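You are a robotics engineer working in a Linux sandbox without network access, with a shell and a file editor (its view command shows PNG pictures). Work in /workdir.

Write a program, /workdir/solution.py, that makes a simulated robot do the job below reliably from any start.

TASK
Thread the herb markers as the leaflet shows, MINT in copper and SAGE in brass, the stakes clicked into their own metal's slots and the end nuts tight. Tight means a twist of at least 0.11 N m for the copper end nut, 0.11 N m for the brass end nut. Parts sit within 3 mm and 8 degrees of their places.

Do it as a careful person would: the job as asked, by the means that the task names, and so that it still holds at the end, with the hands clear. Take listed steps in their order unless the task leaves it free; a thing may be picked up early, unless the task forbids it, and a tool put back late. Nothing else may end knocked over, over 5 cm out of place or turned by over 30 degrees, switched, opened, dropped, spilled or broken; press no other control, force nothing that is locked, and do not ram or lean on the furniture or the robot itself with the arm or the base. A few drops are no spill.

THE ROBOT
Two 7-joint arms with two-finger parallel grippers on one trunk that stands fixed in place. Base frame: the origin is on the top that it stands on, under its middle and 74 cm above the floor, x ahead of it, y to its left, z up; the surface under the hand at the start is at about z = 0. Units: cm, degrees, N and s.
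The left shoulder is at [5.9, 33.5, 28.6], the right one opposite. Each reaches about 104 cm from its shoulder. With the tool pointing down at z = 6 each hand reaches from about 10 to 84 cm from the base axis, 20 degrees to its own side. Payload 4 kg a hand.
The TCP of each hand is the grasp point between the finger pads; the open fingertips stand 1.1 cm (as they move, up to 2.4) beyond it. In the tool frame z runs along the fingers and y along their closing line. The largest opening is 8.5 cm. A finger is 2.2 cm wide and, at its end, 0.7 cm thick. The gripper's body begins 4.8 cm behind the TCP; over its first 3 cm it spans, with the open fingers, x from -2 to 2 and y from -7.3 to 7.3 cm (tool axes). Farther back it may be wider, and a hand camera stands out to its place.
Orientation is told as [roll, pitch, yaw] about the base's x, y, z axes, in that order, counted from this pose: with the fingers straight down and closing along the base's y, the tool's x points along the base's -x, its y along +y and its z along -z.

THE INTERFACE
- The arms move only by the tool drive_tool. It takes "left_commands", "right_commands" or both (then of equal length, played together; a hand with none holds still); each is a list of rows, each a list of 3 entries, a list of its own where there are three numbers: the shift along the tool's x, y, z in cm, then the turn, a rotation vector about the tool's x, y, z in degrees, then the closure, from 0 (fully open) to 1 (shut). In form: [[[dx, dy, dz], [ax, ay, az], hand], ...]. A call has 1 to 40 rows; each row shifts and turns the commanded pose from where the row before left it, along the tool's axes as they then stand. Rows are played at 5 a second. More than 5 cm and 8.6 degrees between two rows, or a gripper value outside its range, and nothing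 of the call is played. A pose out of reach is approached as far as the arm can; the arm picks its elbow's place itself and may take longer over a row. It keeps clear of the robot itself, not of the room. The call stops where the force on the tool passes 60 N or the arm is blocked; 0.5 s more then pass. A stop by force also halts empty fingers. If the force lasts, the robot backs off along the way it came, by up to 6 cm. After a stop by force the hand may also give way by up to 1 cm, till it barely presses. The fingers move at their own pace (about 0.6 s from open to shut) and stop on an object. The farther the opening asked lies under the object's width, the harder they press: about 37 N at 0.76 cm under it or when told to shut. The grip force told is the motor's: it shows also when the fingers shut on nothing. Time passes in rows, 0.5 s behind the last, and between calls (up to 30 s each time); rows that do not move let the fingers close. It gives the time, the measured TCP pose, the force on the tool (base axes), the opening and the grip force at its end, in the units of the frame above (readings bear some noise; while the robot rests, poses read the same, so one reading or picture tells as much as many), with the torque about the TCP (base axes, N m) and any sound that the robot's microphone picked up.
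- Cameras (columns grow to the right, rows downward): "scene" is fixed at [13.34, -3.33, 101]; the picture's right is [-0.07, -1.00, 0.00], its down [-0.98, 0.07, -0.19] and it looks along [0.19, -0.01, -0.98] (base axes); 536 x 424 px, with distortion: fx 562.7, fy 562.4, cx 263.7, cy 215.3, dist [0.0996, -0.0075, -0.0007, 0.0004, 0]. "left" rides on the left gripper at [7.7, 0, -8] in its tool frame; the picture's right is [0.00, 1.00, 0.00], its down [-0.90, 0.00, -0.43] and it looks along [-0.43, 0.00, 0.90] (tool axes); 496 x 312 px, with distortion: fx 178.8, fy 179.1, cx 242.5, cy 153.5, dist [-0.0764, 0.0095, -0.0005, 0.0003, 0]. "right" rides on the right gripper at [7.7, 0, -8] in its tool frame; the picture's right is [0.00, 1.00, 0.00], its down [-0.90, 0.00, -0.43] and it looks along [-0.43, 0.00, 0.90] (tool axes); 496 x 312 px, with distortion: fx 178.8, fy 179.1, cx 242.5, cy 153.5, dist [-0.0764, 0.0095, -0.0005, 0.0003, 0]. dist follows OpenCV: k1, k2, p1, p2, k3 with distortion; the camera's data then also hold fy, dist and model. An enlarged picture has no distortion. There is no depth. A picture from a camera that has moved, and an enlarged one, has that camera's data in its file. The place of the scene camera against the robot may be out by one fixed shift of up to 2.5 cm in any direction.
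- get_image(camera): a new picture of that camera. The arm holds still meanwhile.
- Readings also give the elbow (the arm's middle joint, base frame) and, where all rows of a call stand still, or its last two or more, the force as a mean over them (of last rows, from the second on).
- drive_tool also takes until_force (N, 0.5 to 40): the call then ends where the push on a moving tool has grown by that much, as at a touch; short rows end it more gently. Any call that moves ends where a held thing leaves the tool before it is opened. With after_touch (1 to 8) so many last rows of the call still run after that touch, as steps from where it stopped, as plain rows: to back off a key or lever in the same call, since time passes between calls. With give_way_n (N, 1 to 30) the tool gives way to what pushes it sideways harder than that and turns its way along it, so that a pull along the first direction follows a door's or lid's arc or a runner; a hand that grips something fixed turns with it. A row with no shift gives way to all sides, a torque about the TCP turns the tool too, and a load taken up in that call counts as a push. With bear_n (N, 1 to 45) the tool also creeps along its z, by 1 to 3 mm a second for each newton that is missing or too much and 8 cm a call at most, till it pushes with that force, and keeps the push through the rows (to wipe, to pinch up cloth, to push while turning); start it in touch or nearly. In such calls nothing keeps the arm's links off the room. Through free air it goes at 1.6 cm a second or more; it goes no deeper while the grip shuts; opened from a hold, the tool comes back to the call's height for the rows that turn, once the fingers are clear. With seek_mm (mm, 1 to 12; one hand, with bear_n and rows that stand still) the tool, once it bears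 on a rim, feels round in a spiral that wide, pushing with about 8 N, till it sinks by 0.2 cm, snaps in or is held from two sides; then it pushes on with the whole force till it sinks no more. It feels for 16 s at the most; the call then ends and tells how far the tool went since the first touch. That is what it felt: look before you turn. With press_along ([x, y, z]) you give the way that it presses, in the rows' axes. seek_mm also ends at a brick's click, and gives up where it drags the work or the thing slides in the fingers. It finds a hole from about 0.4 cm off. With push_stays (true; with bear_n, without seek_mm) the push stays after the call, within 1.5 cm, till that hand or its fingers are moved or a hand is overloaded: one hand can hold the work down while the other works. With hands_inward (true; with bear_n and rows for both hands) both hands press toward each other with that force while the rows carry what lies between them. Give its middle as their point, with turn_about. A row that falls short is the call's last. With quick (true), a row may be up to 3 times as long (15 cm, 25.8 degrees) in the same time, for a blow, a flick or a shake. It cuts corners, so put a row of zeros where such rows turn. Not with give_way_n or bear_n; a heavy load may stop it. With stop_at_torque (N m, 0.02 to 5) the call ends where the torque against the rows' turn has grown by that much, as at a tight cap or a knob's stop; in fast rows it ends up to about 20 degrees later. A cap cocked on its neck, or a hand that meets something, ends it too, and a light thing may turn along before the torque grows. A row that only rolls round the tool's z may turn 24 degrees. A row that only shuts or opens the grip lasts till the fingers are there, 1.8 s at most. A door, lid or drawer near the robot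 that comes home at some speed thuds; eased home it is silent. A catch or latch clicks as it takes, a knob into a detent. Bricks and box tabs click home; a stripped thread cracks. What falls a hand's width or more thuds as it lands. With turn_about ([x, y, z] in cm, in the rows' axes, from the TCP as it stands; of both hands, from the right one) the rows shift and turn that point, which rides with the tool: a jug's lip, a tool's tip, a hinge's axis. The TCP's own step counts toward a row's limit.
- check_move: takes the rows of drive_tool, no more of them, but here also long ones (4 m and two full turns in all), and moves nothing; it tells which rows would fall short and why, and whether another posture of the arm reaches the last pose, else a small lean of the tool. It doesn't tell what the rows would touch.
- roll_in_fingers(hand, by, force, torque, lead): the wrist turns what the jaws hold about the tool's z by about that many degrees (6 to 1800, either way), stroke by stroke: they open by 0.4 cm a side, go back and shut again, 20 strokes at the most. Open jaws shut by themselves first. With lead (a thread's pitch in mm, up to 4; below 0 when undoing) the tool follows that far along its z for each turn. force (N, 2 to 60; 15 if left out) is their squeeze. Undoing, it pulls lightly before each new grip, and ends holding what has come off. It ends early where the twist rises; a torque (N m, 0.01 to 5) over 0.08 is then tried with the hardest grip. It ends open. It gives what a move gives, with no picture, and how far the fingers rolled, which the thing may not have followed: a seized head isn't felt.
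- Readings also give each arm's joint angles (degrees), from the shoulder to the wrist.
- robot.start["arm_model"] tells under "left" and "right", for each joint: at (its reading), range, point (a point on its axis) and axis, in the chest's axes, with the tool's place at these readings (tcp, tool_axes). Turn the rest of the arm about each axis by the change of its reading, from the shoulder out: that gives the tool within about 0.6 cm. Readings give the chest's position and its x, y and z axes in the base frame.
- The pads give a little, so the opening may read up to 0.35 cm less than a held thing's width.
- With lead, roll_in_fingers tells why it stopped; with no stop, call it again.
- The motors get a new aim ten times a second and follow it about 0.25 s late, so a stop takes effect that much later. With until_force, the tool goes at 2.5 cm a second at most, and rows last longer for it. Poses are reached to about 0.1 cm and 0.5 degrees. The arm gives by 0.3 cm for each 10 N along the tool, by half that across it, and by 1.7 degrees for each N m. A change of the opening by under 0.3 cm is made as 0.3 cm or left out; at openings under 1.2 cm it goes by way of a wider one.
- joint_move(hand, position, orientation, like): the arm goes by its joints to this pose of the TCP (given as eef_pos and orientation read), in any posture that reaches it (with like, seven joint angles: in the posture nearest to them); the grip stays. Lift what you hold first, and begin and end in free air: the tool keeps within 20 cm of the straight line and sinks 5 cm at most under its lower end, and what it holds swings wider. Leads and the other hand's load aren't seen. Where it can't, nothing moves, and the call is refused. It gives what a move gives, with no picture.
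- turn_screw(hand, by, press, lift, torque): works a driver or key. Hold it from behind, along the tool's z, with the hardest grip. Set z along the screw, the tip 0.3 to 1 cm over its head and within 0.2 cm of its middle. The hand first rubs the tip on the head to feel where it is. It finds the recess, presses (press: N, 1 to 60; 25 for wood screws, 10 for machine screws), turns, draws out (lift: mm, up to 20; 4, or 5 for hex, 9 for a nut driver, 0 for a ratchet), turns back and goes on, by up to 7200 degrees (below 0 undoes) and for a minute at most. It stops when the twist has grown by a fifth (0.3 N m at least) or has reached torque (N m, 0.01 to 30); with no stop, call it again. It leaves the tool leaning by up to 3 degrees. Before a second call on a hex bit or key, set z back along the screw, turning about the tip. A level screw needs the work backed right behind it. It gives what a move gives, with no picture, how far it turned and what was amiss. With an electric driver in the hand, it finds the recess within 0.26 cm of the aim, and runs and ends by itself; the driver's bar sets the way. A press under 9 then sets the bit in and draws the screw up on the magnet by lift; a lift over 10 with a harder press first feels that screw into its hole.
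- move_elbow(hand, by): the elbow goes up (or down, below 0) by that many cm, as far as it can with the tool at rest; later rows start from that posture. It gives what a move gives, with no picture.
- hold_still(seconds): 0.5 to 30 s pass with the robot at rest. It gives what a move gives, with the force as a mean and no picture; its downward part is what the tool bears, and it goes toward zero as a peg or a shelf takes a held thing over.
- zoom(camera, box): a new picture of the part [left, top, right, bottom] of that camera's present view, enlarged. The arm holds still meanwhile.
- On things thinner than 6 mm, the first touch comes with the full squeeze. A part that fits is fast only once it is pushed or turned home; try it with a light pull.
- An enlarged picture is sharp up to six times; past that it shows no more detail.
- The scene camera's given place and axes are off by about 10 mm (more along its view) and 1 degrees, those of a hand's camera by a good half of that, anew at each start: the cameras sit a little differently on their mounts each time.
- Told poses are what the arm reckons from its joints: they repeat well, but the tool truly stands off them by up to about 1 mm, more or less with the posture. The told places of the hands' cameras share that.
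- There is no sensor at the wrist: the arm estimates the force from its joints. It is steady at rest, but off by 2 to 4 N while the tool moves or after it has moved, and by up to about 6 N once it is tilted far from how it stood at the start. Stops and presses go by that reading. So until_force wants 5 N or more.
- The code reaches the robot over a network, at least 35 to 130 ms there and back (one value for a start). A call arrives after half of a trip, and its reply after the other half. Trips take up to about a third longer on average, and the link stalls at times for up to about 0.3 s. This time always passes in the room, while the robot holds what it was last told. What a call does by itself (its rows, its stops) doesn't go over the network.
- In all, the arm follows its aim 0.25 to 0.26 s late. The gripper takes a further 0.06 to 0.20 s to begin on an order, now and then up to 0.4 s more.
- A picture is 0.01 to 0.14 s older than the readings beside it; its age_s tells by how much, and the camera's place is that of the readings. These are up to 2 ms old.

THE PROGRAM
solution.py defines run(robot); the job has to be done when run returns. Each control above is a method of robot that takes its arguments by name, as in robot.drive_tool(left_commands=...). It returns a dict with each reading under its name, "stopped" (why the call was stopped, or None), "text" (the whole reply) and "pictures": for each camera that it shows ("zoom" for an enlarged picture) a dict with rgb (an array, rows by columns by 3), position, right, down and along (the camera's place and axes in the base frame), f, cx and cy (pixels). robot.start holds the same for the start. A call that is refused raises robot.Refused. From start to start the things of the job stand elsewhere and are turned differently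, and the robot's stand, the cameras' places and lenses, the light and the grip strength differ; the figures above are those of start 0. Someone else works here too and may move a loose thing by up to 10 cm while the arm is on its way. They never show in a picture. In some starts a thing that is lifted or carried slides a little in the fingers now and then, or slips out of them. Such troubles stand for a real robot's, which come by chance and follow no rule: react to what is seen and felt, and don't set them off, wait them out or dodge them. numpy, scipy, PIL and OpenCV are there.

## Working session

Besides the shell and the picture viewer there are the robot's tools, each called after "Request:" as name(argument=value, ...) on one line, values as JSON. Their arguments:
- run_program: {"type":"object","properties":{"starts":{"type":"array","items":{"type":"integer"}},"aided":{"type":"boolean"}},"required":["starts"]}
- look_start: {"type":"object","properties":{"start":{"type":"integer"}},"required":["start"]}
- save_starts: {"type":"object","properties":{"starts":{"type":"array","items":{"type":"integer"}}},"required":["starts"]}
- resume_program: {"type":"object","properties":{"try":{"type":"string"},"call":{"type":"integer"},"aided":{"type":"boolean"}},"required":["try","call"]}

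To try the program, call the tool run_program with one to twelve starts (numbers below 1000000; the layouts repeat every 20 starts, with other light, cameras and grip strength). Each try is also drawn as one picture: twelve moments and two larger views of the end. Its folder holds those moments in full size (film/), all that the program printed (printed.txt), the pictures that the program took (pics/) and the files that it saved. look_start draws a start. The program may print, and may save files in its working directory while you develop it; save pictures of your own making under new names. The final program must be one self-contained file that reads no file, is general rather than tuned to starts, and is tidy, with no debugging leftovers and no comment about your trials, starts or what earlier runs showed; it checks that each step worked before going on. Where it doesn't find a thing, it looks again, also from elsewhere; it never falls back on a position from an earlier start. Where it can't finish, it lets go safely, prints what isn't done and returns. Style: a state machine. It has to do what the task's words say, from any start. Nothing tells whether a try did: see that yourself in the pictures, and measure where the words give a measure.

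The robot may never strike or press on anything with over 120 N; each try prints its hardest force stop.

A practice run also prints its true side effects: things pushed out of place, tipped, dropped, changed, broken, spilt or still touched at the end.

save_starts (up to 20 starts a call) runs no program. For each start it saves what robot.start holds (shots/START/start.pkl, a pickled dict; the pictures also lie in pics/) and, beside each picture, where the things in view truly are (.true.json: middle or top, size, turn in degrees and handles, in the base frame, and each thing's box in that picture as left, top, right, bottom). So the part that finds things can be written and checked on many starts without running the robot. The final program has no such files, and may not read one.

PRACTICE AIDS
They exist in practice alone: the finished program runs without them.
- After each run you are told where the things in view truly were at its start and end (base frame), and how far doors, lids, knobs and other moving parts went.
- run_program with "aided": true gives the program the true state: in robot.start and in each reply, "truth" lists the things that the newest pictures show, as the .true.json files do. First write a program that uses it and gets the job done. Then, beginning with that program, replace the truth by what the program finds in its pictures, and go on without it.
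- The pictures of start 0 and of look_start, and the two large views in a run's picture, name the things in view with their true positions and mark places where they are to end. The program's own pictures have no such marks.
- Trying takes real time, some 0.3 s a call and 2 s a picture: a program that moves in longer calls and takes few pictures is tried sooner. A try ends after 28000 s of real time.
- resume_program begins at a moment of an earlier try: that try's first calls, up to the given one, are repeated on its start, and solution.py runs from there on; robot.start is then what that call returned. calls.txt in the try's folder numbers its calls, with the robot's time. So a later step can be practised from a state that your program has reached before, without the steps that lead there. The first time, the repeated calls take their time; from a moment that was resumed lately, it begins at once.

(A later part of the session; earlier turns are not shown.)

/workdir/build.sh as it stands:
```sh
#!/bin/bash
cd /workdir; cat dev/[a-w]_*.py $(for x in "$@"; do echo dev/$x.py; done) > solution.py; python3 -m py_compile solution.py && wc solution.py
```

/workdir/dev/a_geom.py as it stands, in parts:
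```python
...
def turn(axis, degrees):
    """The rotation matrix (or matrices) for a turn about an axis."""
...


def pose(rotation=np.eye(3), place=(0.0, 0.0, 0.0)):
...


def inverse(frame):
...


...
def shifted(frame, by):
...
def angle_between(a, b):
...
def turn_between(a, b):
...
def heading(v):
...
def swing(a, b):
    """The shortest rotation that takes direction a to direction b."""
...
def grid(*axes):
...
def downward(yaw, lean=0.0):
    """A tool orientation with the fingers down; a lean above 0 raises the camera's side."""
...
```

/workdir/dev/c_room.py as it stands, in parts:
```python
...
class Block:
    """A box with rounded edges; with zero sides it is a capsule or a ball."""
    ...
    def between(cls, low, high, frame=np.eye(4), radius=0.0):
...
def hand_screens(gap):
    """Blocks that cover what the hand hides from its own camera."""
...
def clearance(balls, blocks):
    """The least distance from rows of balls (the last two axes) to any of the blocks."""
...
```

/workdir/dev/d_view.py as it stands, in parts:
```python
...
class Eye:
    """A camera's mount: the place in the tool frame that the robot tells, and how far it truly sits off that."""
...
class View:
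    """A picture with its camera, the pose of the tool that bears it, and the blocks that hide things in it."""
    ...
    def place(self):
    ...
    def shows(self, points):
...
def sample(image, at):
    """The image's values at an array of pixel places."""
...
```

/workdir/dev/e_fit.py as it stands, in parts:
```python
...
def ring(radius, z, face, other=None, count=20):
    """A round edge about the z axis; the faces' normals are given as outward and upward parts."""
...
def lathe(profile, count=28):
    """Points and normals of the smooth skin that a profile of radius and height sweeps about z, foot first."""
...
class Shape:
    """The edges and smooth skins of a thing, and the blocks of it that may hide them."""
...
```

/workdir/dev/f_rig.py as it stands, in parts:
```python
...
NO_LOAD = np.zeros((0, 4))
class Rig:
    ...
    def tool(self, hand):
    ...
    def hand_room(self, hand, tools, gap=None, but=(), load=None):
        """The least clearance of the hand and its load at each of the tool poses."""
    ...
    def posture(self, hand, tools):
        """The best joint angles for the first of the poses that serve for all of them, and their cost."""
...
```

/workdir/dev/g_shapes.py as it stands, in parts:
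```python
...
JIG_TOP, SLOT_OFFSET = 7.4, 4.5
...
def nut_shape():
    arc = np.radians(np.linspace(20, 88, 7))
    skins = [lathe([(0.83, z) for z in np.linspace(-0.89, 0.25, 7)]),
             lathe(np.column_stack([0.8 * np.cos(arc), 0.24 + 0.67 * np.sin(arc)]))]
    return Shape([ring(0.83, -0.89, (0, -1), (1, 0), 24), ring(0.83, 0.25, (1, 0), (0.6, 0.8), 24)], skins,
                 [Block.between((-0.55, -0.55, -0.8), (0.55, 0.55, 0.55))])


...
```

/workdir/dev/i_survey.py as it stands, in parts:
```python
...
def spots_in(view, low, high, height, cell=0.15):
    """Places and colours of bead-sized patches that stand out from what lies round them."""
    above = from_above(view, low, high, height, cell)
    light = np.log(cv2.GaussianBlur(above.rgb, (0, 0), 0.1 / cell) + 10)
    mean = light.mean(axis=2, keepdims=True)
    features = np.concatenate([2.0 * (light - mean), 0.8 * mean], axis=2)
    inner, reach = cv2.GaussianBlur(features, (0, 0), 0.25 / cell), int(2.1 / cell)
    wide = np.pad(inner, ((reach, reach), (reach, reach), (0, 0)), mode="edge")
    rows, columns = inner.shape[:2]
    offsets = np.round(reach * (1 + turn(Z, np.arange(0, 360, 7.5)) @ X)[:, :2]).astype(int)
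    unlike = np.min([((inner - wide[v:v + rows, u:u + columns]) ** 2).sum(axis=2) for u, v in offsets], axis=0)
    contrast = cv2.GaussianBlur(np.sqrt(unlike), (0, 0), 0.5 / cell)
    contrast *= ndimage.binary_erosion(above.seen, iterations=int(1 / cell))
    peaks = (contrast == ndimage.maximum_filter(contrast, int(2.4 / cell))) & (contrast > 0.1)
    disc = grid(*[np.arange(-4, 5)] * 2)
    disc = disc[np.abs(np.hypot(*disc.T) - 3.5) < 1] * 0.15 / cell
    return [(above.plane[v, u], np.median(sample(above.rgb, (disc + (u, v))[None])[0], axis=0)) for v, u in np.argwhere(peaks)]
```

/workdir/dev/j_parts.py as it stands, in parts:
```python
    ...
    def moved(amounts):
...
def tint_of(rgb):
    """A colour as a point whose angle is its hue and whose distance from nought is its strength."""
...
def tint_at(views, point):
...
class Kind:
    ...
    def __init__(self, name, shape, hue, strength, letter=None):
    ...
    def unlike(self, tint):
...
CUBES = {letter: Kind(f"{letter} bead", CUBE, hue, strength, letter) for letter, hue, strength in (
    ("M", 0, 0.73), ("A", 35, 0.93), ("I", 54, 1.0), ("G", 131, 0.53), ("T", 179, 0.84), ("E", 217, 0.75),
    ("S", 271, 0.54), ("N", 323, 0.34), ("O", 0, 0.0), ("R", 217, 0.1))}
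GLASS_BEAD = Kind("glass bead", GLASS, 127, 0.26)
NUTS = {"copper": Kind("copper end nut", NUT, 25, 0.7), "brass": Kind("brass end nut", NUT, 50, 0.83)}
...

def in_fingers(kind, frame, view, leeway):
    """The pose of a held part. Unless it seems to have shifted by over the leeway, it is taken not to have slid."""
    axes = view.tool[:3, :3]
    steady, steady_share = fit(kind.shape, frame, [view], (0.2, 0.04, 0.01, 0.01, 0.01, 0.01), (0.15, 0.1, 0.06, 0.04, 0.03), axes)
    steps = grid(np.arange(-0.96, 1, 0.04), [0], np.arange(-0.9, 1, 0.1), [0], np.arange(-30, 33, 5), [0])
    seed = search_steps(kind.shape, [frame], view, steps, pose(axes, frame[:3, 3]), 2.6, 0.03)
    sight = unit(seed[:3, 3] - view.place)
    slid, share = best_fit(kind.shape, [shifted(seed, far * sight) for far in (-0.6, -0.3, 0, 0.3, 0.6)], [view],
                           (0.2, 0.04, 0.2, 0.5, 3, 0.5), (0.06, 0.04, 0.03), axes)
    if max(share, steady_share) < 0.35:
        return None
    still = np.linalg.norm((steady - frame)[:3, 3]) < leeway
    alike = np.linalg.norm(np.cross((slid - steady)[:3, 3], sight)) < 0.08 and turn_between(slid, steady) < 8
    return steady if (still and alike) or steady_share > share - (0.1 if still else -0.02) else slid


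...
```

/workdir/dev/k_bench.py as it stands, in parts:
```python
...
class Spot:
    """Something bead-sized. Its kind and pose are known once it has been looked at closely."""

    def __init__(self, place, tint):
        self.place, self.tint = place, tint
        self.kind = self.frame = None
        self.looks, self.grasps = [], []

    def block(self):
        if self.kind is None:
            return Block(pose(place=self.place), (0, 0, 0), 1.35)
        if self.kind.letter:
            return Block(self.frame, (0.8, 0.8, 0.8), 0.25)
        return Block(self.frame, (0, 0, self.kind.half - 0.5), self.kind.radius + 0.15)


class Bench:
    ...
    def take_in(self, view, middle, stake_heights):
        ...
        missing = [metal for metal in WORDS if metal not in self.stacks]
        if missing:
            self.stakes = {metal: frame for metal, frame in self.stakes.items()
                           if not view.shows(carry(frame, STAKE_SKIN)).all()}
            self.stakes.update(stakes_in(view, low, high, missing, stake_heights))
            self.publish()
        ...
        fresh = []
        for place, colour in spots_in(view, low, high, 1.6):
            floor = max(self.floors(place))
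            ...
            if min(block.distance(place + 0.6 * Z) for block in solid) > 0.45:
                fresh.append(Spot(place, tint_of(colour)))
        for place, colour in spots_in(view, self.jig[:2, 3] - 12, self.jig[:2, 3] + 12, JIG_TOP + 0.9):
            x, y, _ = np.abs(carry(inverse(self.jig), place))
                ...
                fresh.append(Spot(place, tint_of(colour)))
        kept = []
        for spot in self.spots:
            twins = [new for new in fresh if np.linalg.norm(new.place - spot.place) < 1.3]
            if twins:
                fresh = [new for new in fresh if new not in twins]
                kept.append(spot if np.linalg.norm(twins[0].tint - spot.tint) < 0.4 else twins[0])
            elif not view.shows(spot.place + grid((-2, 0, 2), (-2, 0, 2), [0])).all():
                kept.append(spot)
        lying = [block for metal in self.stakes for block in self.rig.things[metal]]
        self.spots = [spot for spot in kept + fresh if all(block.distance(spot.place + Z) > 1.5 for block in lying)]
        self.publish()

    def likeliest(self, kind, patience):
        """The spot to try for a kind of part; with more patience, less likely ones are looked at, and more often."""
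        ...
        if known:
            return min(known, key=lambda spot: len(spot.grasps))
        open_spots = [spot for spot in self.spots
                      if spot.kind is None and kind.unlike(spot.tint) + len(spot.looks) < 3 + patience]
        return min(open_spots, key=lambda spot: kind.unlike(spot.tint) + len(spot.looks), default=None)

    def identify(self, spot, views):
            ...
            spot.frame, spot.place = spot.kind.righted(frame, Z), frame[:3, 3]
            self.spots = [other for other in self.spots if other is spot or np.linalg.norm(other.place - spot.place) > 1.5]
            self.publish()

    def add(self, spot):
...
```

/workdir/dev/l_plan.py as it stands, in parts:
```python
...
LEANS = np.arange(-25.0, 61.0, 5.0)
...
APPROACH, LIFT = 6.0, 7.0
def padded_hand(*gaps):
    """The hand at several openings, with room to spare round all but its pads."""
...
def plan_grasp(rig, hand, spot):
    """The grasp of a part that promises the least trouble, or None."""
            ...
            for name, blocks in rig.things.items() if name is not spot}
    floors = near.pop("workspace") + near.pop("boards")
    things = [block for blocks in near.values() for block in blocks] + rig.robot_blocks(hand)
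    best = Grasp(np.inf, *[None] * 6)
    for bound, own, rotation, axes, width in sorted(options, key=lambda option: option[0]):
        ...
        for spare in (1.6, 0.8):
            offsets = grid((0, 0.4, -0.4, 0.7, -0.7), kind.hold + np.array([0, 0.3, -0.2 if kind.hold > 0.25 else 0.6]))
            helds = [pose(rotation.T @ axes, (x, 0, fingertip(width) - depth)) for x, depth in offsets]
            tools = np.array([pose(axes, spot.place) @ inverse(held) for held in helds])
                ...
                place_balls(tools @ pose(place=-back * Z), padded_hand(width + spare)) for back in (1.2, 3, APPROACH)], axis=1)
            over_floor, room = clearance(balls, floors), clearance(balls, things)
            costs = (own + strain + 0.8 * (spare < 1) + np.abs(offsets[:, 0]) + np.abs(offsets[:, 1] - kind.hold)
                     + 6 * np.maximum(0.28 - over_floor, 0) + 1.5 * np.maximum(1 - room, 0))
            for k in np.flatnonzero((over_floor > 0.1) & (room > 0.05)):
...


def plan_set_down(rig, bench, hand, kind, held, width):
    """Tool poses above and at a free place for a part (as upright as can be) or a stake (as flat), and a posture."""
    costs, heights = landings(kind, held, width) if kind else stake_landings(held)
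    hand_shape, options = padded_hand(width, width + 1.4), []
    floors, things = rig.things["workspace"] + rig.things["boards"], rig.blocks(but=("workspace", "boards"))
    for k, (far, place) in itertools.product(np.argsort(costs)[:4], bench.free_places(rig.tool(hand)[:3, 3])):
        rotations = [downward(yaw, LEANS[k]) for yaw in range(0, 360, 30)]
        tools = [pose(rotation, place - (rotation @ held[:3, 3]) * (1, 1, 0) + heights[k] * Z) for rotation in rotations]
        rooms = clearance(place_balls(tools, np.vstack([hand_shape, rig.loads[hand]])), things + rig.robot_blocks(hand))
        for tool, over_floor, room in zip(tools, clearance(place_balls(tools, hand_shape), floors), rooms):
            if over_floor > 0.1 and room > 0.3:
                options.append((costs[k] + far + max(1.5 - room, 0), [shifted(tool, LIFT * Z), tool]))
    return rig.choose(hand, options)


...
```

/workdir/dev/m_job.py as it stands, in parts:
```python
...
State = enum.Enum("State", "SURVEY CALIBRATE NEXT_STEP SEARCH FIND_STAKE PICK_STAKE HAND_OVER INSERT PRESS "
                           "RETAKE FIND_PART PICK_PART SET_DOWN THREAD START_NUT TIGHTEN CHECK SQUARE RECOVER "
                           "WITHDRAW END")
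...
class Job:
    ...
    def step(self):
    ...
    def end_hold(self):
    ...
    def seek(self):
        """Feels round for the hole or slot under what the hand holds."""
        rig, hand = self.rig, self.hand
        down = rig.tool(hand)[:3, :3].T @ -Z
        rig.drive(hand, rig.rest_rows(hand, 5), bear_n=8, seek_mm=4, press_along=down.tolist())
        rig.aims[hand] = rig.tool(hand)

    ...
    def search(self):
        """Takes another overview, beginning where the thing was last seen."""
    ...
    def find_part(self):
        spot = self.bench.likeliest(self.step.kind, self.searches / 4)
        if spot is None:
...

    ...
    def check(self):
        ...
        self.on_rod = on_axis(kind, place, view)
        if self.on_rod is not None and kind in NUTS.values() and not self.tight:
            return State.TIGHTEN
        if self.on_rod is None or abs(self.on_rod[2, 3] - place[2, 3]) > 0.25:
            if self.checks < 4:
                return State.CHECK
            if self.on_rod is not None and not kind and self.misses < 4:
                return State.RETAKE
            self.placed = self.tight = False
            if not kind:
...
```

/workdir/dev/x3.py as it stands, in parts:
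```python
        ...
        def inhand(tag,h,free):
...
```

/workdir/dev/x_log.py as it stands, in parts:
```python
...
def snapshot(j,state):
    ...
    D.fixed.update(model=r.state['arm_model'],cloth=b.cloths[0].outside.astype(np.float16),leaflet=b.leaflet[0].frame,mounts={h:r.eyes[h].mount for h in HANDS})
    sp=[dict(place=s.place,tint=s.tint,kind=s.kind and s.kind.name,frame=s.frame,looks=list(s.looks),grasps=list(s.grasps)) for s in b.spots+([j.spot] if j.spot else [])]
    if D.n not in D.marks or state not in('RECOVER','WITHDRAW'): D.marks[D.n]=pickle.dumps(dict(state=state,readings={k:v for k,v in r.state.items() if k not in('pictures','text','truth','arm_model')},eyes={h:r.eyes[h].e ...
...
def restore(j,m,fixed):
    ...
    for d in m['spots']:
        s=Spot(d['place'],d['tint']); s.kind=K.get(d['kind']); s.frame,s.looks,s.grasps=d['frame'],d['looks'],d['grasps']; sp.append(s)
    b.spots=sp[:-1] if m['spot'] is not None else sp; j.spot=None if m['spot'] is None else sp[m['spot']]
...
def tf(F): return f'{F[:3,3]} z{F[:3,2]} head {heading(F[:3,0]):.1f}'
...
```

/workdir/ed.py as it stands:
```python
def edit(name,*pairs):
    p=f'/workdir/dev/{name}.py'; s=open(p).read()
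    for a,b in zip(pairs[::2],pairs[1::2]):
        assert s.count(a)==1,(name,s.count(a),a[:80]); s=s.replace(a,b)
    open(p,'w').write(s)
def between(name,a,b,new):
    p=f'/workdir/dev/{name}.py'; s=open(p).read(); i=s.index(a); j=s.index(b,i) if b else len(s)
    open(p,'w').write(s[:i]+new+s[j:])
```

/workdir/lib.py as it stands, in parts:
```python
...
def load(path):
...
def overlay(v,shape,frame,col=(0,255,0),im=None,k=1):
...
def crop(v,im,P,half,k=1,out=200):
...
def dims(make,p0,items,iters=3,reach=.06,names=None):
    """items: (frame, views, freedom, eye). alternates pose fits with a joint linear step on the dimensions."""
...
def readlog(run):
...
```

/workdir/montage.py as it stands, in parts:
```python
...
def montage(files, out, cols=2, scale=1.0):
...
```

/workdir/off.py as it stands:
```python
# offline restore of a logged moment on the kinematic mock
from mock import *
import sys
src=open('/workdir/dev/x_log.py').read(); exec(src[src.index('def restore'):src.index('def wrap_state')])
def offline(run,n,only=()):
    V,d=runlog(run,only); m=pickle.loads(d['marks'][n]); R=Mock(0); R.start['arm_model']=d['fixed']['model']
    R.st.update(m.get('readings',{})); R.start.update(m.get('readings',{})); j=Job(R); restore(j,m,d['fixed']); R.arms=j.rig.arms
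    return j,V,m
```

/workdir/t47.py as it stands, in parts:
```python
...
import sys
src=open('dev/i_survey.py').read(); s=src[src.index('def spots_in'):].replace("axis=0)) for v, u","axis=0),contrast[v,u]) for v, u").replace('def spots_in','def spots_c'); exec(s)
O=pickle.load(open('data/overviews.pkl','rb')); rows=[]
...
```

View /workdir/v/m.png

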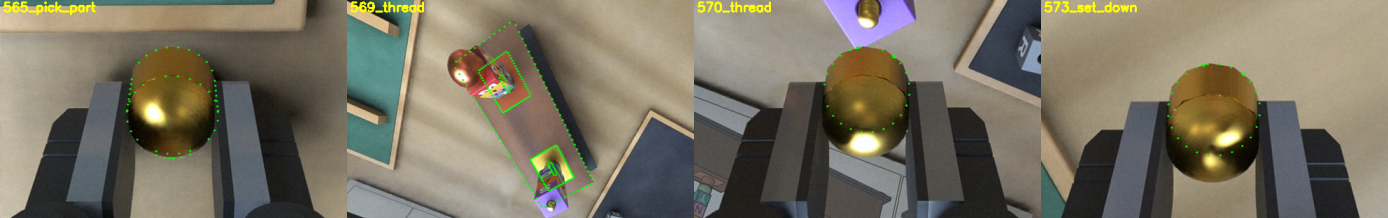

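```bash
cd /workdir && cat > t48.py <<'E'
# collect in-hand pictures with their fitted frames
from lib import *
import re
out=[]
for run in ['020_start%d'%s for s in (3,5,6,7)]+['019_start4']:
    d=readlog(run); T=open(f'runs/{run}/trace.txt').read().split('\n'); info={}
    for i,l in enumerate(T):
        if 'in_fingers: agree' in l:
            n=int(re.match(r'\s*#(\d+)',T[i-1])[1]); m=re.search(r'truth (.*?) err \[(.*?)\]',l); info[n]=(m[1],np.array([float(x) for x in m[2].split()]),float(l.split()[2]))
    seen=0
    for l in d['log']:
        if l['n'] in info and not(run.endswith('5') and l['n']>480): out.append(dict(run=run,l=l,name=info[l['n']][0],err=info[l['n']][1],agree=info[l['n']][2]))
pickle.dump(out,open('data/inhand.pkl','wb')); print(len(out))
for k in('nut','glass','letter'):
    r=[o for o in out if k in o['name']]; print(k,len(r),'agree',np.percentile([o['agree'] for o in r],[0,10,50,90,100]),'err',np.percentile([np.abs(o['err']).max() for o in r],[50,90,100]))
E
python3 t48.py; cat > t49.py <<'E'
from lib import *
O=[o for o in pickle.load(open('data/inhand.pkl','rb')) if 'nut' in o['name'] and np.abs(o['err']).max()<.3]
def view(l):
    e=Eye(l['mount']); e.error=l['eye']; return View(l['pic'],e,l['tool'],[s.moved(l['tool']) for s in hand_screens(l['gap'])])
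def make(p):
    r,zb,zj,rd,hd,z0=p
    arc = np.radians(np.linspace(20, 88, 7))
    skins = [lathe([(r, z) for z in np.linspace(zb, zj, 7)]), lathe(np.column_stack([rd * np.cos(arc), z0 + hd * np.sin(arc)]))]
    return Shape([ring(r, zb, (0, -1), (1, 0), 24), ring(r, zj, (1, 0), (0.6, 0.8), 24)], skins,[Block.between((-0.55, -0.55, -0.8), (0.55, 0.55, 0.55))])
items=[[o['l']['drawn'][-1][1],[view(o['l'])],(0.05,0.05,0.02,.5,.5,.01),None] for o in O]
print(len(items)); p=dims(make,[.83,-.89,.25,.8,.67,.24],items,4)
ims=[crop(it[1][0],overlay(it[1][0],make(p),it[0],k=2),it[0][:3,3],1.4,2,300) for it in items]
montage(ims[:15],'v/m.png',5,1)
E
python3 t49.py
```

```text
148
nut 18 agree [0.57 0.62 0.69 0.77 0.86] err [0.09 0.35 0.93]
glass 36 agree [0.54 0.65 0.71 0.8  0.84] err [0.09 0.12 0.17]
letter 94 agree [0.55 0.64 0.71 0.79 0.88] err [0.07 0.13 0.18]
16
[ 0.826 -0.901  0.248  0.787  0.66   0.261] agree 0.69 0.58
[ 0.823 -0.91   0.245  0.773  0.643  0.285] agree 0.7 0.58
[ 0.82  -0.915  0.241  0.767  0.644  0.292] agree 0.71 0.57
[ 0.818 -0.919  0.238  0.764  0.648  0.293] agree 0.72 0.58
```

View /workdir/v/m.png

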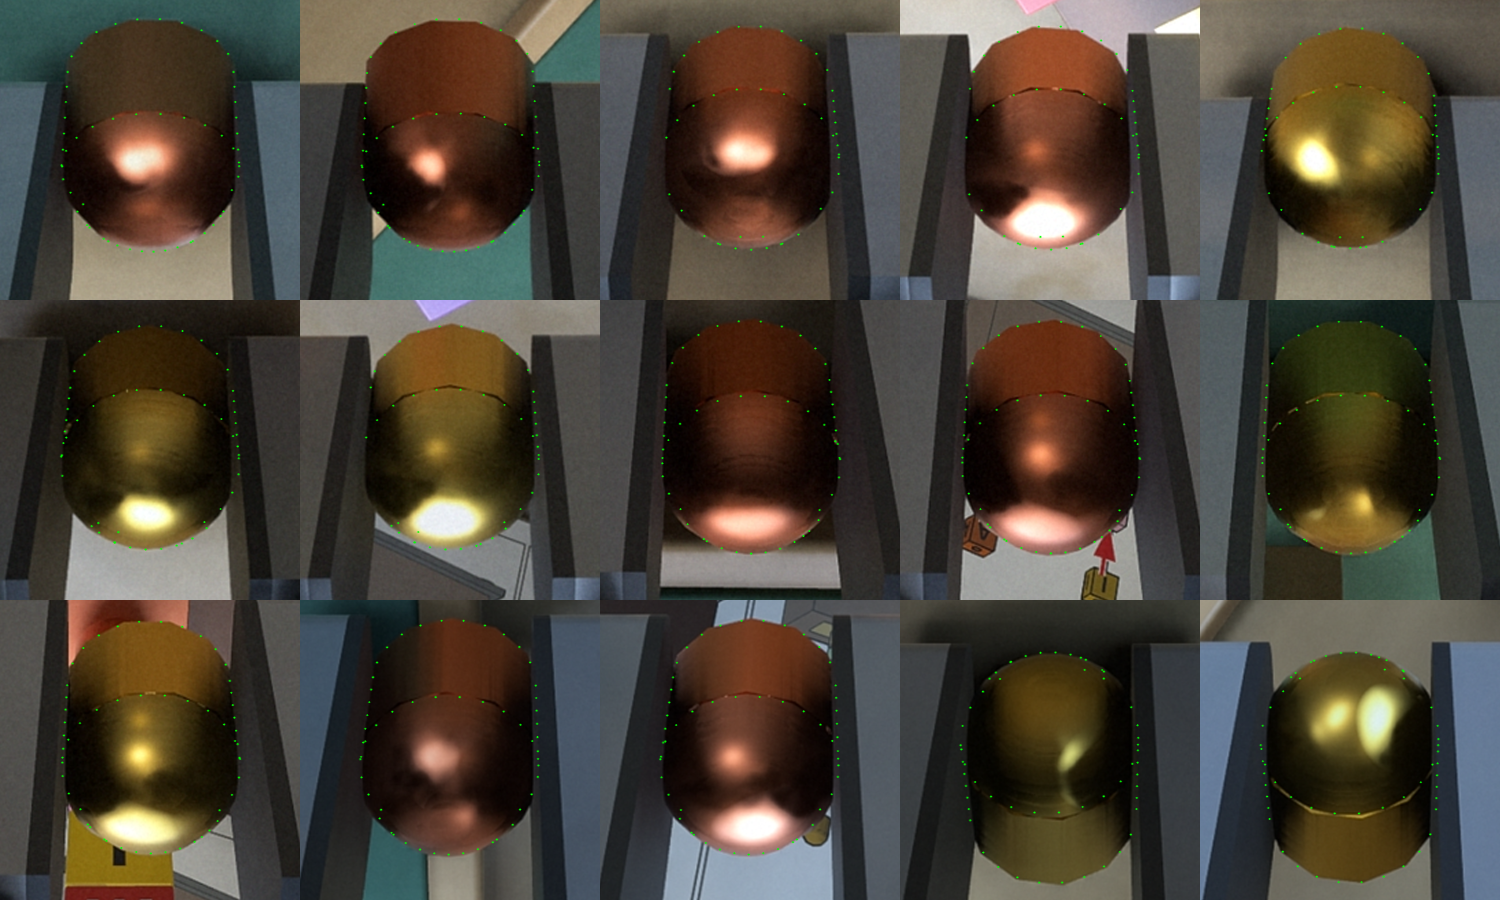

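```bash
cd /workdir && python3 - <<'E'
from ed import *
edit('g_shapes','''    skins = [lathe([(0.83, z) for z in np.linspace(-0.89, 0.25, 7)]),
             lathe(np.column_stack([0.8 * np.cos(arc), 0.24 + 0.67 * np.sin(arc)]))]
    return Shape([ring(0.83, -0.89, (0, -1), (1, 0), 24), ring(0.83, 0.25, (1, 0), (0.6, 0.8), 24)], skins,''','''    skins = [lathe([(0.81, z) for z in np.linspace(-0.9, 0.24, 7)]),
             lathe(np.column_stack([0.77 * np.cos(arc), 0.28 + 0.645 * np.sin(arc)]))]
    return Shape([ring(0.82, -0.9, (0, -1), (1, 0), 24), ring(0.81, 0.24, (1, 0), (0.6, 0.8), 24)], skins,''')
E
cat > t50.py <<'E'
from lib import *
import sys
O=pickle.load(open('data/inhand.pkl','rb')); rng=np.random.default_rng(int(sys.argv[1]))
def view(l):
    e=Eye(l['mount']); e.error=l['eye']; return View(l['pic'],e,l['tool'],[s.moved(l['tool']) for s in hand_screens(l['gap'])])
src=open('dev/j_parts.py').read(); s=src[src.index('def in_fingers'):]; s=s[:s.index('    if max(share, steady_share)')]+'    return steady,steady_share,slid,share,sight\n'; exec(s)
rows=[]; prev=None
for i,o in enumerate(O):
    l=o['l']; v=view(l); kind=NUTS['brass'] if 'nut' in o['name'] else GLASS_BEAD if 'glass' in o['name'] else CUBES['M']
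    F=l['drawn'][-1][1]; H=inverse(v.tool)@F
    if np.abs(o['err']).max()>.3: H=prev
    prev=H
    if kind.letter and i%3: continue
    F=v.tool@H
    for case in range(3):
        if case==0: d=np.zeros(3); a=0
        else:
            r=rng.uniform(.15,.6); t=rng.uniform(0,2*np.pi) if case==1 else np.pi/2+rng.normal()*.3; d=np.array([r*np.cos(t),0,r*np.sin(t)]); a=rng.normal()*6*rng.integers(2)
        prior=v.tool@pose(turn(Y,-a)@H[:3,:3],H[:3,3]-d)
        st,ss,sl,sh,sight=in_fingers(kind,prior,v,.07)
        rows.append(dict(kind=kind.name,case=case,d=d,a=a,F=F,prior=prior,st=st,ss=ss,sl=sl,sh=sh,sight=sight,tool=v.tool,id=(o['run'],l['n'])))
pickle.dump(rows,open(f'data/slides{sys.argv[1]}.pkl','wb')); print(len(rows))
E
(python3 t50.py 1 & python3 t50.py 2; wait); cat > t51.py <<'E'
from lib import *
R=pickle.load(open('data/slides1.pkl','rb'))+[r for r in pickle.load(open('data/slides2.pkl','rb')) if r['case']]
def rule(r,m,m2=-.02):
    still=np.linalg.norm((r['st']-r['prior'])[:3,3])<.07
    alike=np.linalg.norm(np.cross((r['sl']-r['st'])[:3,3],r['sight']))<.08 and turn_between(r['sl'],r['st'])<8
    return r['st'] if (still and alike) or r['ss']>r['sh']-(m if still else m2) else r['sl']
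for m in(.1,.2,.3):
  for k in('brass end nut','glass bead','M bead'):
    for sl in(0,1):
        rr=[r for r in R if r['kind']==k and (r['case']>0)==sl]
        e=np.array([[abs((r['tool'][:3,:3].T@(rule(r,m)-r['F'])[:3,3])[0]),abs((r['tool'][:3,:3].T@(rule(r,m)-r['F'])[:3,3])[2]),turn_between(rule(r,m),r['F'])] for r in rr])
        print(m,k,'slid' if sl else 'same',len(rr),'x',np.percentile(e[:,0],[50,90,100]),'z',np.percentile(e[:,1],[50,90,100]),'turn',np.percentile(e[:,2],[50,90,100]))
print([(r['kind'][:5],round(r['sh']-r['ss'],2)) for r in R if not r['case'] and r['sh']-r['ss']>.08])
E
python3 t51.py
```

```text
261
261
0.1 brass end nut same 18 x [0.01 0.01 0.02] z [0. 0. 0.] turn [0. 0. 0.]
0.1 brass end nut slid 72 x [0.07 0.18 0.55] z [0.1  0.36 1.72] turn [ 1.74  9.22 29.92]
0.1 glass bead same 36 x [0.   0.   0.01] z [0. 0. 0.] turn [0. 0. 0.]
0.1 glass bead slid 144 x [0.13 0.23 0.57] z [0.16 0.33 0.52] turn [ 0.8   3.15 14.25]
0.1 M bead same 33 x [0.   0.   0.04] z [0. 0. 0.] turn [0. 0. 0.]
0.1 M bead slid 132 x [0.06 0.24 0.39] z [0.08 0.26 0.5 ] turn [ 0.93  1.84 20.83]
0.2 brass end nut same 18 x [0.01 0.01 0.02] z [0. 0. 0.] turn [0. 0. 0.]
0.2 brass end nut slid 72 x [0.07 0.18 0.55] z [0.11 0.36 1.72] turn [ 1.41  6.59 29.92]
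0.2 glass bead same 36 x [0.   0.   0.01] z [0. 0. 0.] turn [0. 0. 0.]
0.2 glass bead slid 144 x [0.13 0.23 0.57] z [0.16 0.33 0.52] turn [ 0.8   3.2  14.25]
0.2 M bead same 33 x [0.   0.   0.04] z [0. 0. 0.] turn [0. 0. 0.]
0.2 M bead slid 132 x [0.06 0.24 0.39] z [0.08 0.29 0.5 ] turn [ 0.93  1.84 20.83]
0.3 brass end nut same 18 x [0.01 0.01 0.02] z [0. 0. 0.] turn [0. 0. 0.]
0.3 brass end nut slid 72 x [0.07 0.25 0.55] z [0.12 0.38 1.72] turn [ 1.41  9.37 29.92]
0.3 glass bead same 36 x [0.   0.   0.01] z [0. 0. 0.] turn [0. 0. 0.]
0.3 glass bead slid 144 x [0.13 0.23 0.57] z [0.16 0.33 0.52] turn [ 0.8   3.27 12.52]
0.3 M bead same 33 x [0.   0.   0.04] z [0. 0. 0.] turn [0. 0. 0.]
0.3 M bead slid 132 x [0.06 0.27 0.39] z [0.08 0.33 0.51] turn [ 0.88  1.84 20.83]
[('glass', 0.09), ('glass', 0.17), ('glass', 0.16), ('M bea', 0.09), ('glass', 0.1), ('glass', 0.1), ('glass', 0.09), ('M bea', 0.09), ('M bea', 0.09), ('M bea', 0.09)]
```

```bash
cd /workdir && python3 - <<'E'
from ed import *
edit('j_parts','steady_share > share - (0.1 if still else -0.02)','steady_share > share - (0.2 if still else -0.02)')
edit('i_survey','''    """Places and colours of bead-sized patches that stand out from what lies round them."""''','''    """Places, colours and contrasts of bead-sized patches that stand out from what lies round them."""''',
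'(contrast > 0.1)','(contrast > 0.12)',
'''    return [(above.plane[v, u], np.median(sample(above.rgb, (disc + (u, v))[None])[0], axis=0)) for v, u in np.argwhere(peaks)]''',
'''    return [(above.plane[v, u], np.median(sample(above.rgb, (disc + (u, v))[None])[0], axis=0), contrast[v, u])
            for v, u in np.argwhere(peaks)]''')
edit('k_bench','''    def __init__(self, place, tint):
        self.place, self.tint = place, tint
''','''    def __init__(self, place, tint, contrast=1.0):
        self.place, self.tint, self.faintness = place, tint, max(1 - contrast / 0.3, 0)
''','''    def block(self):''','''    def doubt(self, kind):
        """How unlikely it is that a closer look will show this kind of part."""
        return kind.unlike(self.tint) + 1.5 * self.faintness + 1.2 * len(self.looks)

    def block(self):''',
'for place, colour in spots_in(view, low','for place, colour, contrast in spots_in(view, low',
'''> 0.45:
                fresh.append(Spot(place, tint_of(colour)))''','''> 0.45:
                fresh.append(Spot(place, tint_of(colour), contrast))''',
'for place, colour in spots_in(view, self.jig','for place, colour, _ in spots_in(view, self.jig',
'''> 1.7:
                fresh.append(Spot(place, tint_of(colour)))''','''> 1.7:
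                fresh.append(Spot(place, tint_of(colour), 0.0))''',
'''        kept = []
        for spot in self.spots:
            twins = [new for new in fresh if np.linalg.norm(new.place - spot.place) < 1.3]
            if twins:
                fresh = [new for new in fresh if new not in twins]
                kept.append(spot if np.linalg.norm(twins[0].tint - spot.tint) < 0.4 else twins[0])
            elif not view.shows(spot.place + grid((-2, 0, 2), (-2, 0, 2), [0])).all():
                kept.append(spot)
''','''        kept = []
        for spot in self.spots:
            twins = [new for new in fresh if np.linalg.norm(new.place - spot.place) < 1.3]
            slanted = angle_between(view.place - spot.place, Z) > 24
            if twins and np.linalg.norm(twins[0].tint - spot.tint) < 0.25:
                fresh = [new for new in fresh if new not in twins]
                spot.faintness = min(spot.faintness, twins[0].faintness)
                kept.append(spot)
            elif not view.shows(spot.place + grid((-2, 0, 2), (-2, 0, 2), [0])).all():
                kept.append(spot)
            elif slanted and np.linalg.norm(tint_at([view], spot.place + 0.3 * Z) - spot.tint) < 0.3:
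                kept.append(spot)
''',
'''        open_spots = [spot for spot in self.spots
                      if spot.kind is None and kind.unlike(spot.tint) + len(spot.looks) < 3 + patience]
        return min(open_spots, key=lambda spot: kind.unlike(spot.tint) + len(spot.looks), default=None)''',
'''        open_spots = [spot for spot in self.spots if spot.kind is None and spot.doubt(kind) < 2.3 + patience]
        return min(open_spots, key=lambda spot: spot.doubt(kind), default=None)''',
'np.linalg.norm(other.place - spot.place) > 1.5]','np.linalg.norm(other.place - spot.place) > 2.0]')
edit('l_plan','''    floors = near.pop("workspace") + near.pop("boards")
''','''    floors = near.pop("workspace") + near.pop("boards")
    unsure = [block for other in list(near) if isinstance(other, Spot) and not other.kind for block in near.pop(other)]
''','''            offsets = grid((0, 0.4, -0.4, 0.7, -0.7), kind.hold + np.array([0, 0.3, -0.2 if kind.hold > 0.25 else 0.6]))
''','''            offsets = grid((0, 0.4, -0.4, 0.7, -0.7), kind.hold + np.array([0, 0.3, 0.6, -0.35] if kind.letter else [0, 0.3, -0.2]))
''','''            over_floor, room = clearance(balls, floors), clearance(balls, things)
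''','''            over_floor, room, leeway = clearance(balls, floors), clearance(balls, things), clearance(balls, unsure)
''','''+ 1.5 * np.maximum(1 - room, 0))''','''+ 1.5 * np.maximum(1 - np.minimum(room, leeway), 0)
                     + 15 * (leeway < 0.05) + 1.5 * (offsets[:, 1] < 0))''',
'''def plan_set_down(''','''def righting_strain(rig, hand, kind, part):
    """What it will cost to take a lying part from the side of its top, so that it can be stood up."""
    costs = [8.0]
    for yaw in heading(part[:3, 2]) + np.array([0, 180] if kind.reversible else [0]):
        for rotation in (downward(yaw + 180, -25), downward(yaw, 55)):
            tools = [pose(rotation, part[:3, 3] - rotation[:, 2] * back) for back in (2.2 + APPROACH, 2.2)]
            if rig.hand_room(hand, tools, 3.4, ("workspace", "boards"), NO_LOAD).min() > 0.8:
                costs.append(rig.posture(hand, tools)[1])
    return min(costs)


def plan_set_down(''',
'''    hand_shape, options = padded_hand(width, width + 1.4), []
''','''    hand_shape, options, strains = padded_hand(width, width + 1.4), [], {}
''','''        rotations = [downward(yaw, LEANS[k]) for yaw in range(0, 360, 30)]
''','''        rotations = [downward(yaw, LEANS[k]) for yaw in range(0, 360, 30)]
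        lying = kind and abs((rotations[0] @ held[:3, 2])[2]) < 0.7
''','''                options.append((costs[k] + far + max(1.5 - room, 0), [shifted(tool, LIFT * Z), tool]))''',
'''                cost, key = costs[k] + far + max(1.5 - room, 0), (*place, round(heading((tool @ held)[:3, 2])))
                if lying and key not in strains:
                    strains[key] = righting_strain(rig, hand, kind, tool @ held)
                options.append((cost + (strains[key] if lying else 0), [shifted(tool, LIFT * Z), tool]))''')
edit('m_job','''        if self.on_rod is not None and kind in NUTS.values() and not self.tight:
            return State.TIGHTEN
        if self.on_rod is None or abs(self.on_rod[2, 3] - place[2, 3]) > 0.25:
            if self.checks < 4:
                return State.CHECK
            if self.on_rod is not None and not kind and self.misses < 4:
                return State.RETAKE
''','''        if self.on_rod is not None and kind in NUTS.values() and not self.tight:
            return State.TIGHTEN
        if self.on_rod is None or abs(self.on_rod[2, 3] - place[2, 3]) > 0.25:
            if self.checks < 4:
                return State.CHECK
            if self.on_rod is not None and self.misses < 4 and (self.tight or not kind):
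                return State.TIGHTEN if kind else State.RETAKE
''','''        rig, hand = self.rig, self.hand
        lowest = JIG_TOP + self.bench''','''        rig, hand = self.rig, self.hand
        self.misses += 1
        lowest = JIG_TOP + self.bench''',
'self.bench.likeliest(self.step.kind, self.searches / 4)','self.bench.likeliest(self.step.kind, self.searches / 3)')
edit('x_log',"dict(place=s.place,tint=s.tint,","dict(place=s.place,tint=s.tint,faintness=s.faintness,","s.kind=K.get(d['kind']);","s.kind=K.get(d['kind']); s.faintness=d.get('faintness',0);")
E
cat > t52.py <<'E'
from off import *
import time
def show(r): return 'None' if r is None else f'cost {r.cost:.1f} tool z{r.tool[:3,2]} y{r.tool[:3,1]} opening {r.opening:.1f} held {r.held[:3,3]} z{r.held[:3,2]}'
j,V,m=offline('020_start6',416); t=time.time(); print(show(plan_grasp(j.rig,'left',j.spot)),time.time()-t)
for run,n in(('020_start5',458),('020_start7',155),('020_start7',219)):
    j,V,m=offline(run,n); t=time.time(); k=j.step.kind
    (a,tool),q=plan_set_down(j.rig,j.bench,j.hand,k,j.hold.frame,j.hold.width); P=tool@j.hold.frame; print(run,tf(P),time.time()-t)
    j.end_hold(); s=Spot(P[:3,3],np.zeros(2)); s.kind=k; s.frame=pose(swing(P[:3,2],P[:3,2]*(1,1,0))@P[:3,:3],P[:3,3]); j.bench.add(s); print(show(plan_grasp(j.rig,j.hand,s)))
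E
python3 t52.py; python3 t30.py
```

```text
cost 2.5 tool z[ 0.  0. -1.] y[-0.56  0.83  0.  ] opening 3.4 held [0.   0.   2.56] z[ 0.  0. -1.] 0.8650732040405273
020_start5 [36.    8.    0.93] z[ 0.5  -0.87 -0.  ] head 87.4 0.813920259475708
cost 7.3 tool z[-0.17  0.3  -0.94] y[-0.87 -0.5  -0.  ] opening 3.4 held [0.   0.   2.21] z[ 0.94 -0.   -0.34]
020_start7 [ 42.   -12.     0.95] z[ 0.87  0.5  -0.  ] head -60.0 1.964425802230835
cost 7.5 tool z[-0.3  -0.17 -0.94] y[ 0.5  -0.87 -0.  ] opening 3.4 held [-0.4   0.    2.31] z[ 0.94  0.   -0.34]
020_start7 [24.    8.    0.93] z[ 1. -0. -0.] head 90.0 1.2558419704437256
cost 7.0 tool z[-0.42  0.   -0.91] y[-0. -1. -0.] opening 3.4 held [0.   0.   2.21] z[ 0.91  0.   -0.42]
unused globals ['Step', '_', 'pattern', 'run']
```

```bash
cd /workdir && ./build.sh x_log
```

```text
  2410  14566 123521 solution.py
```

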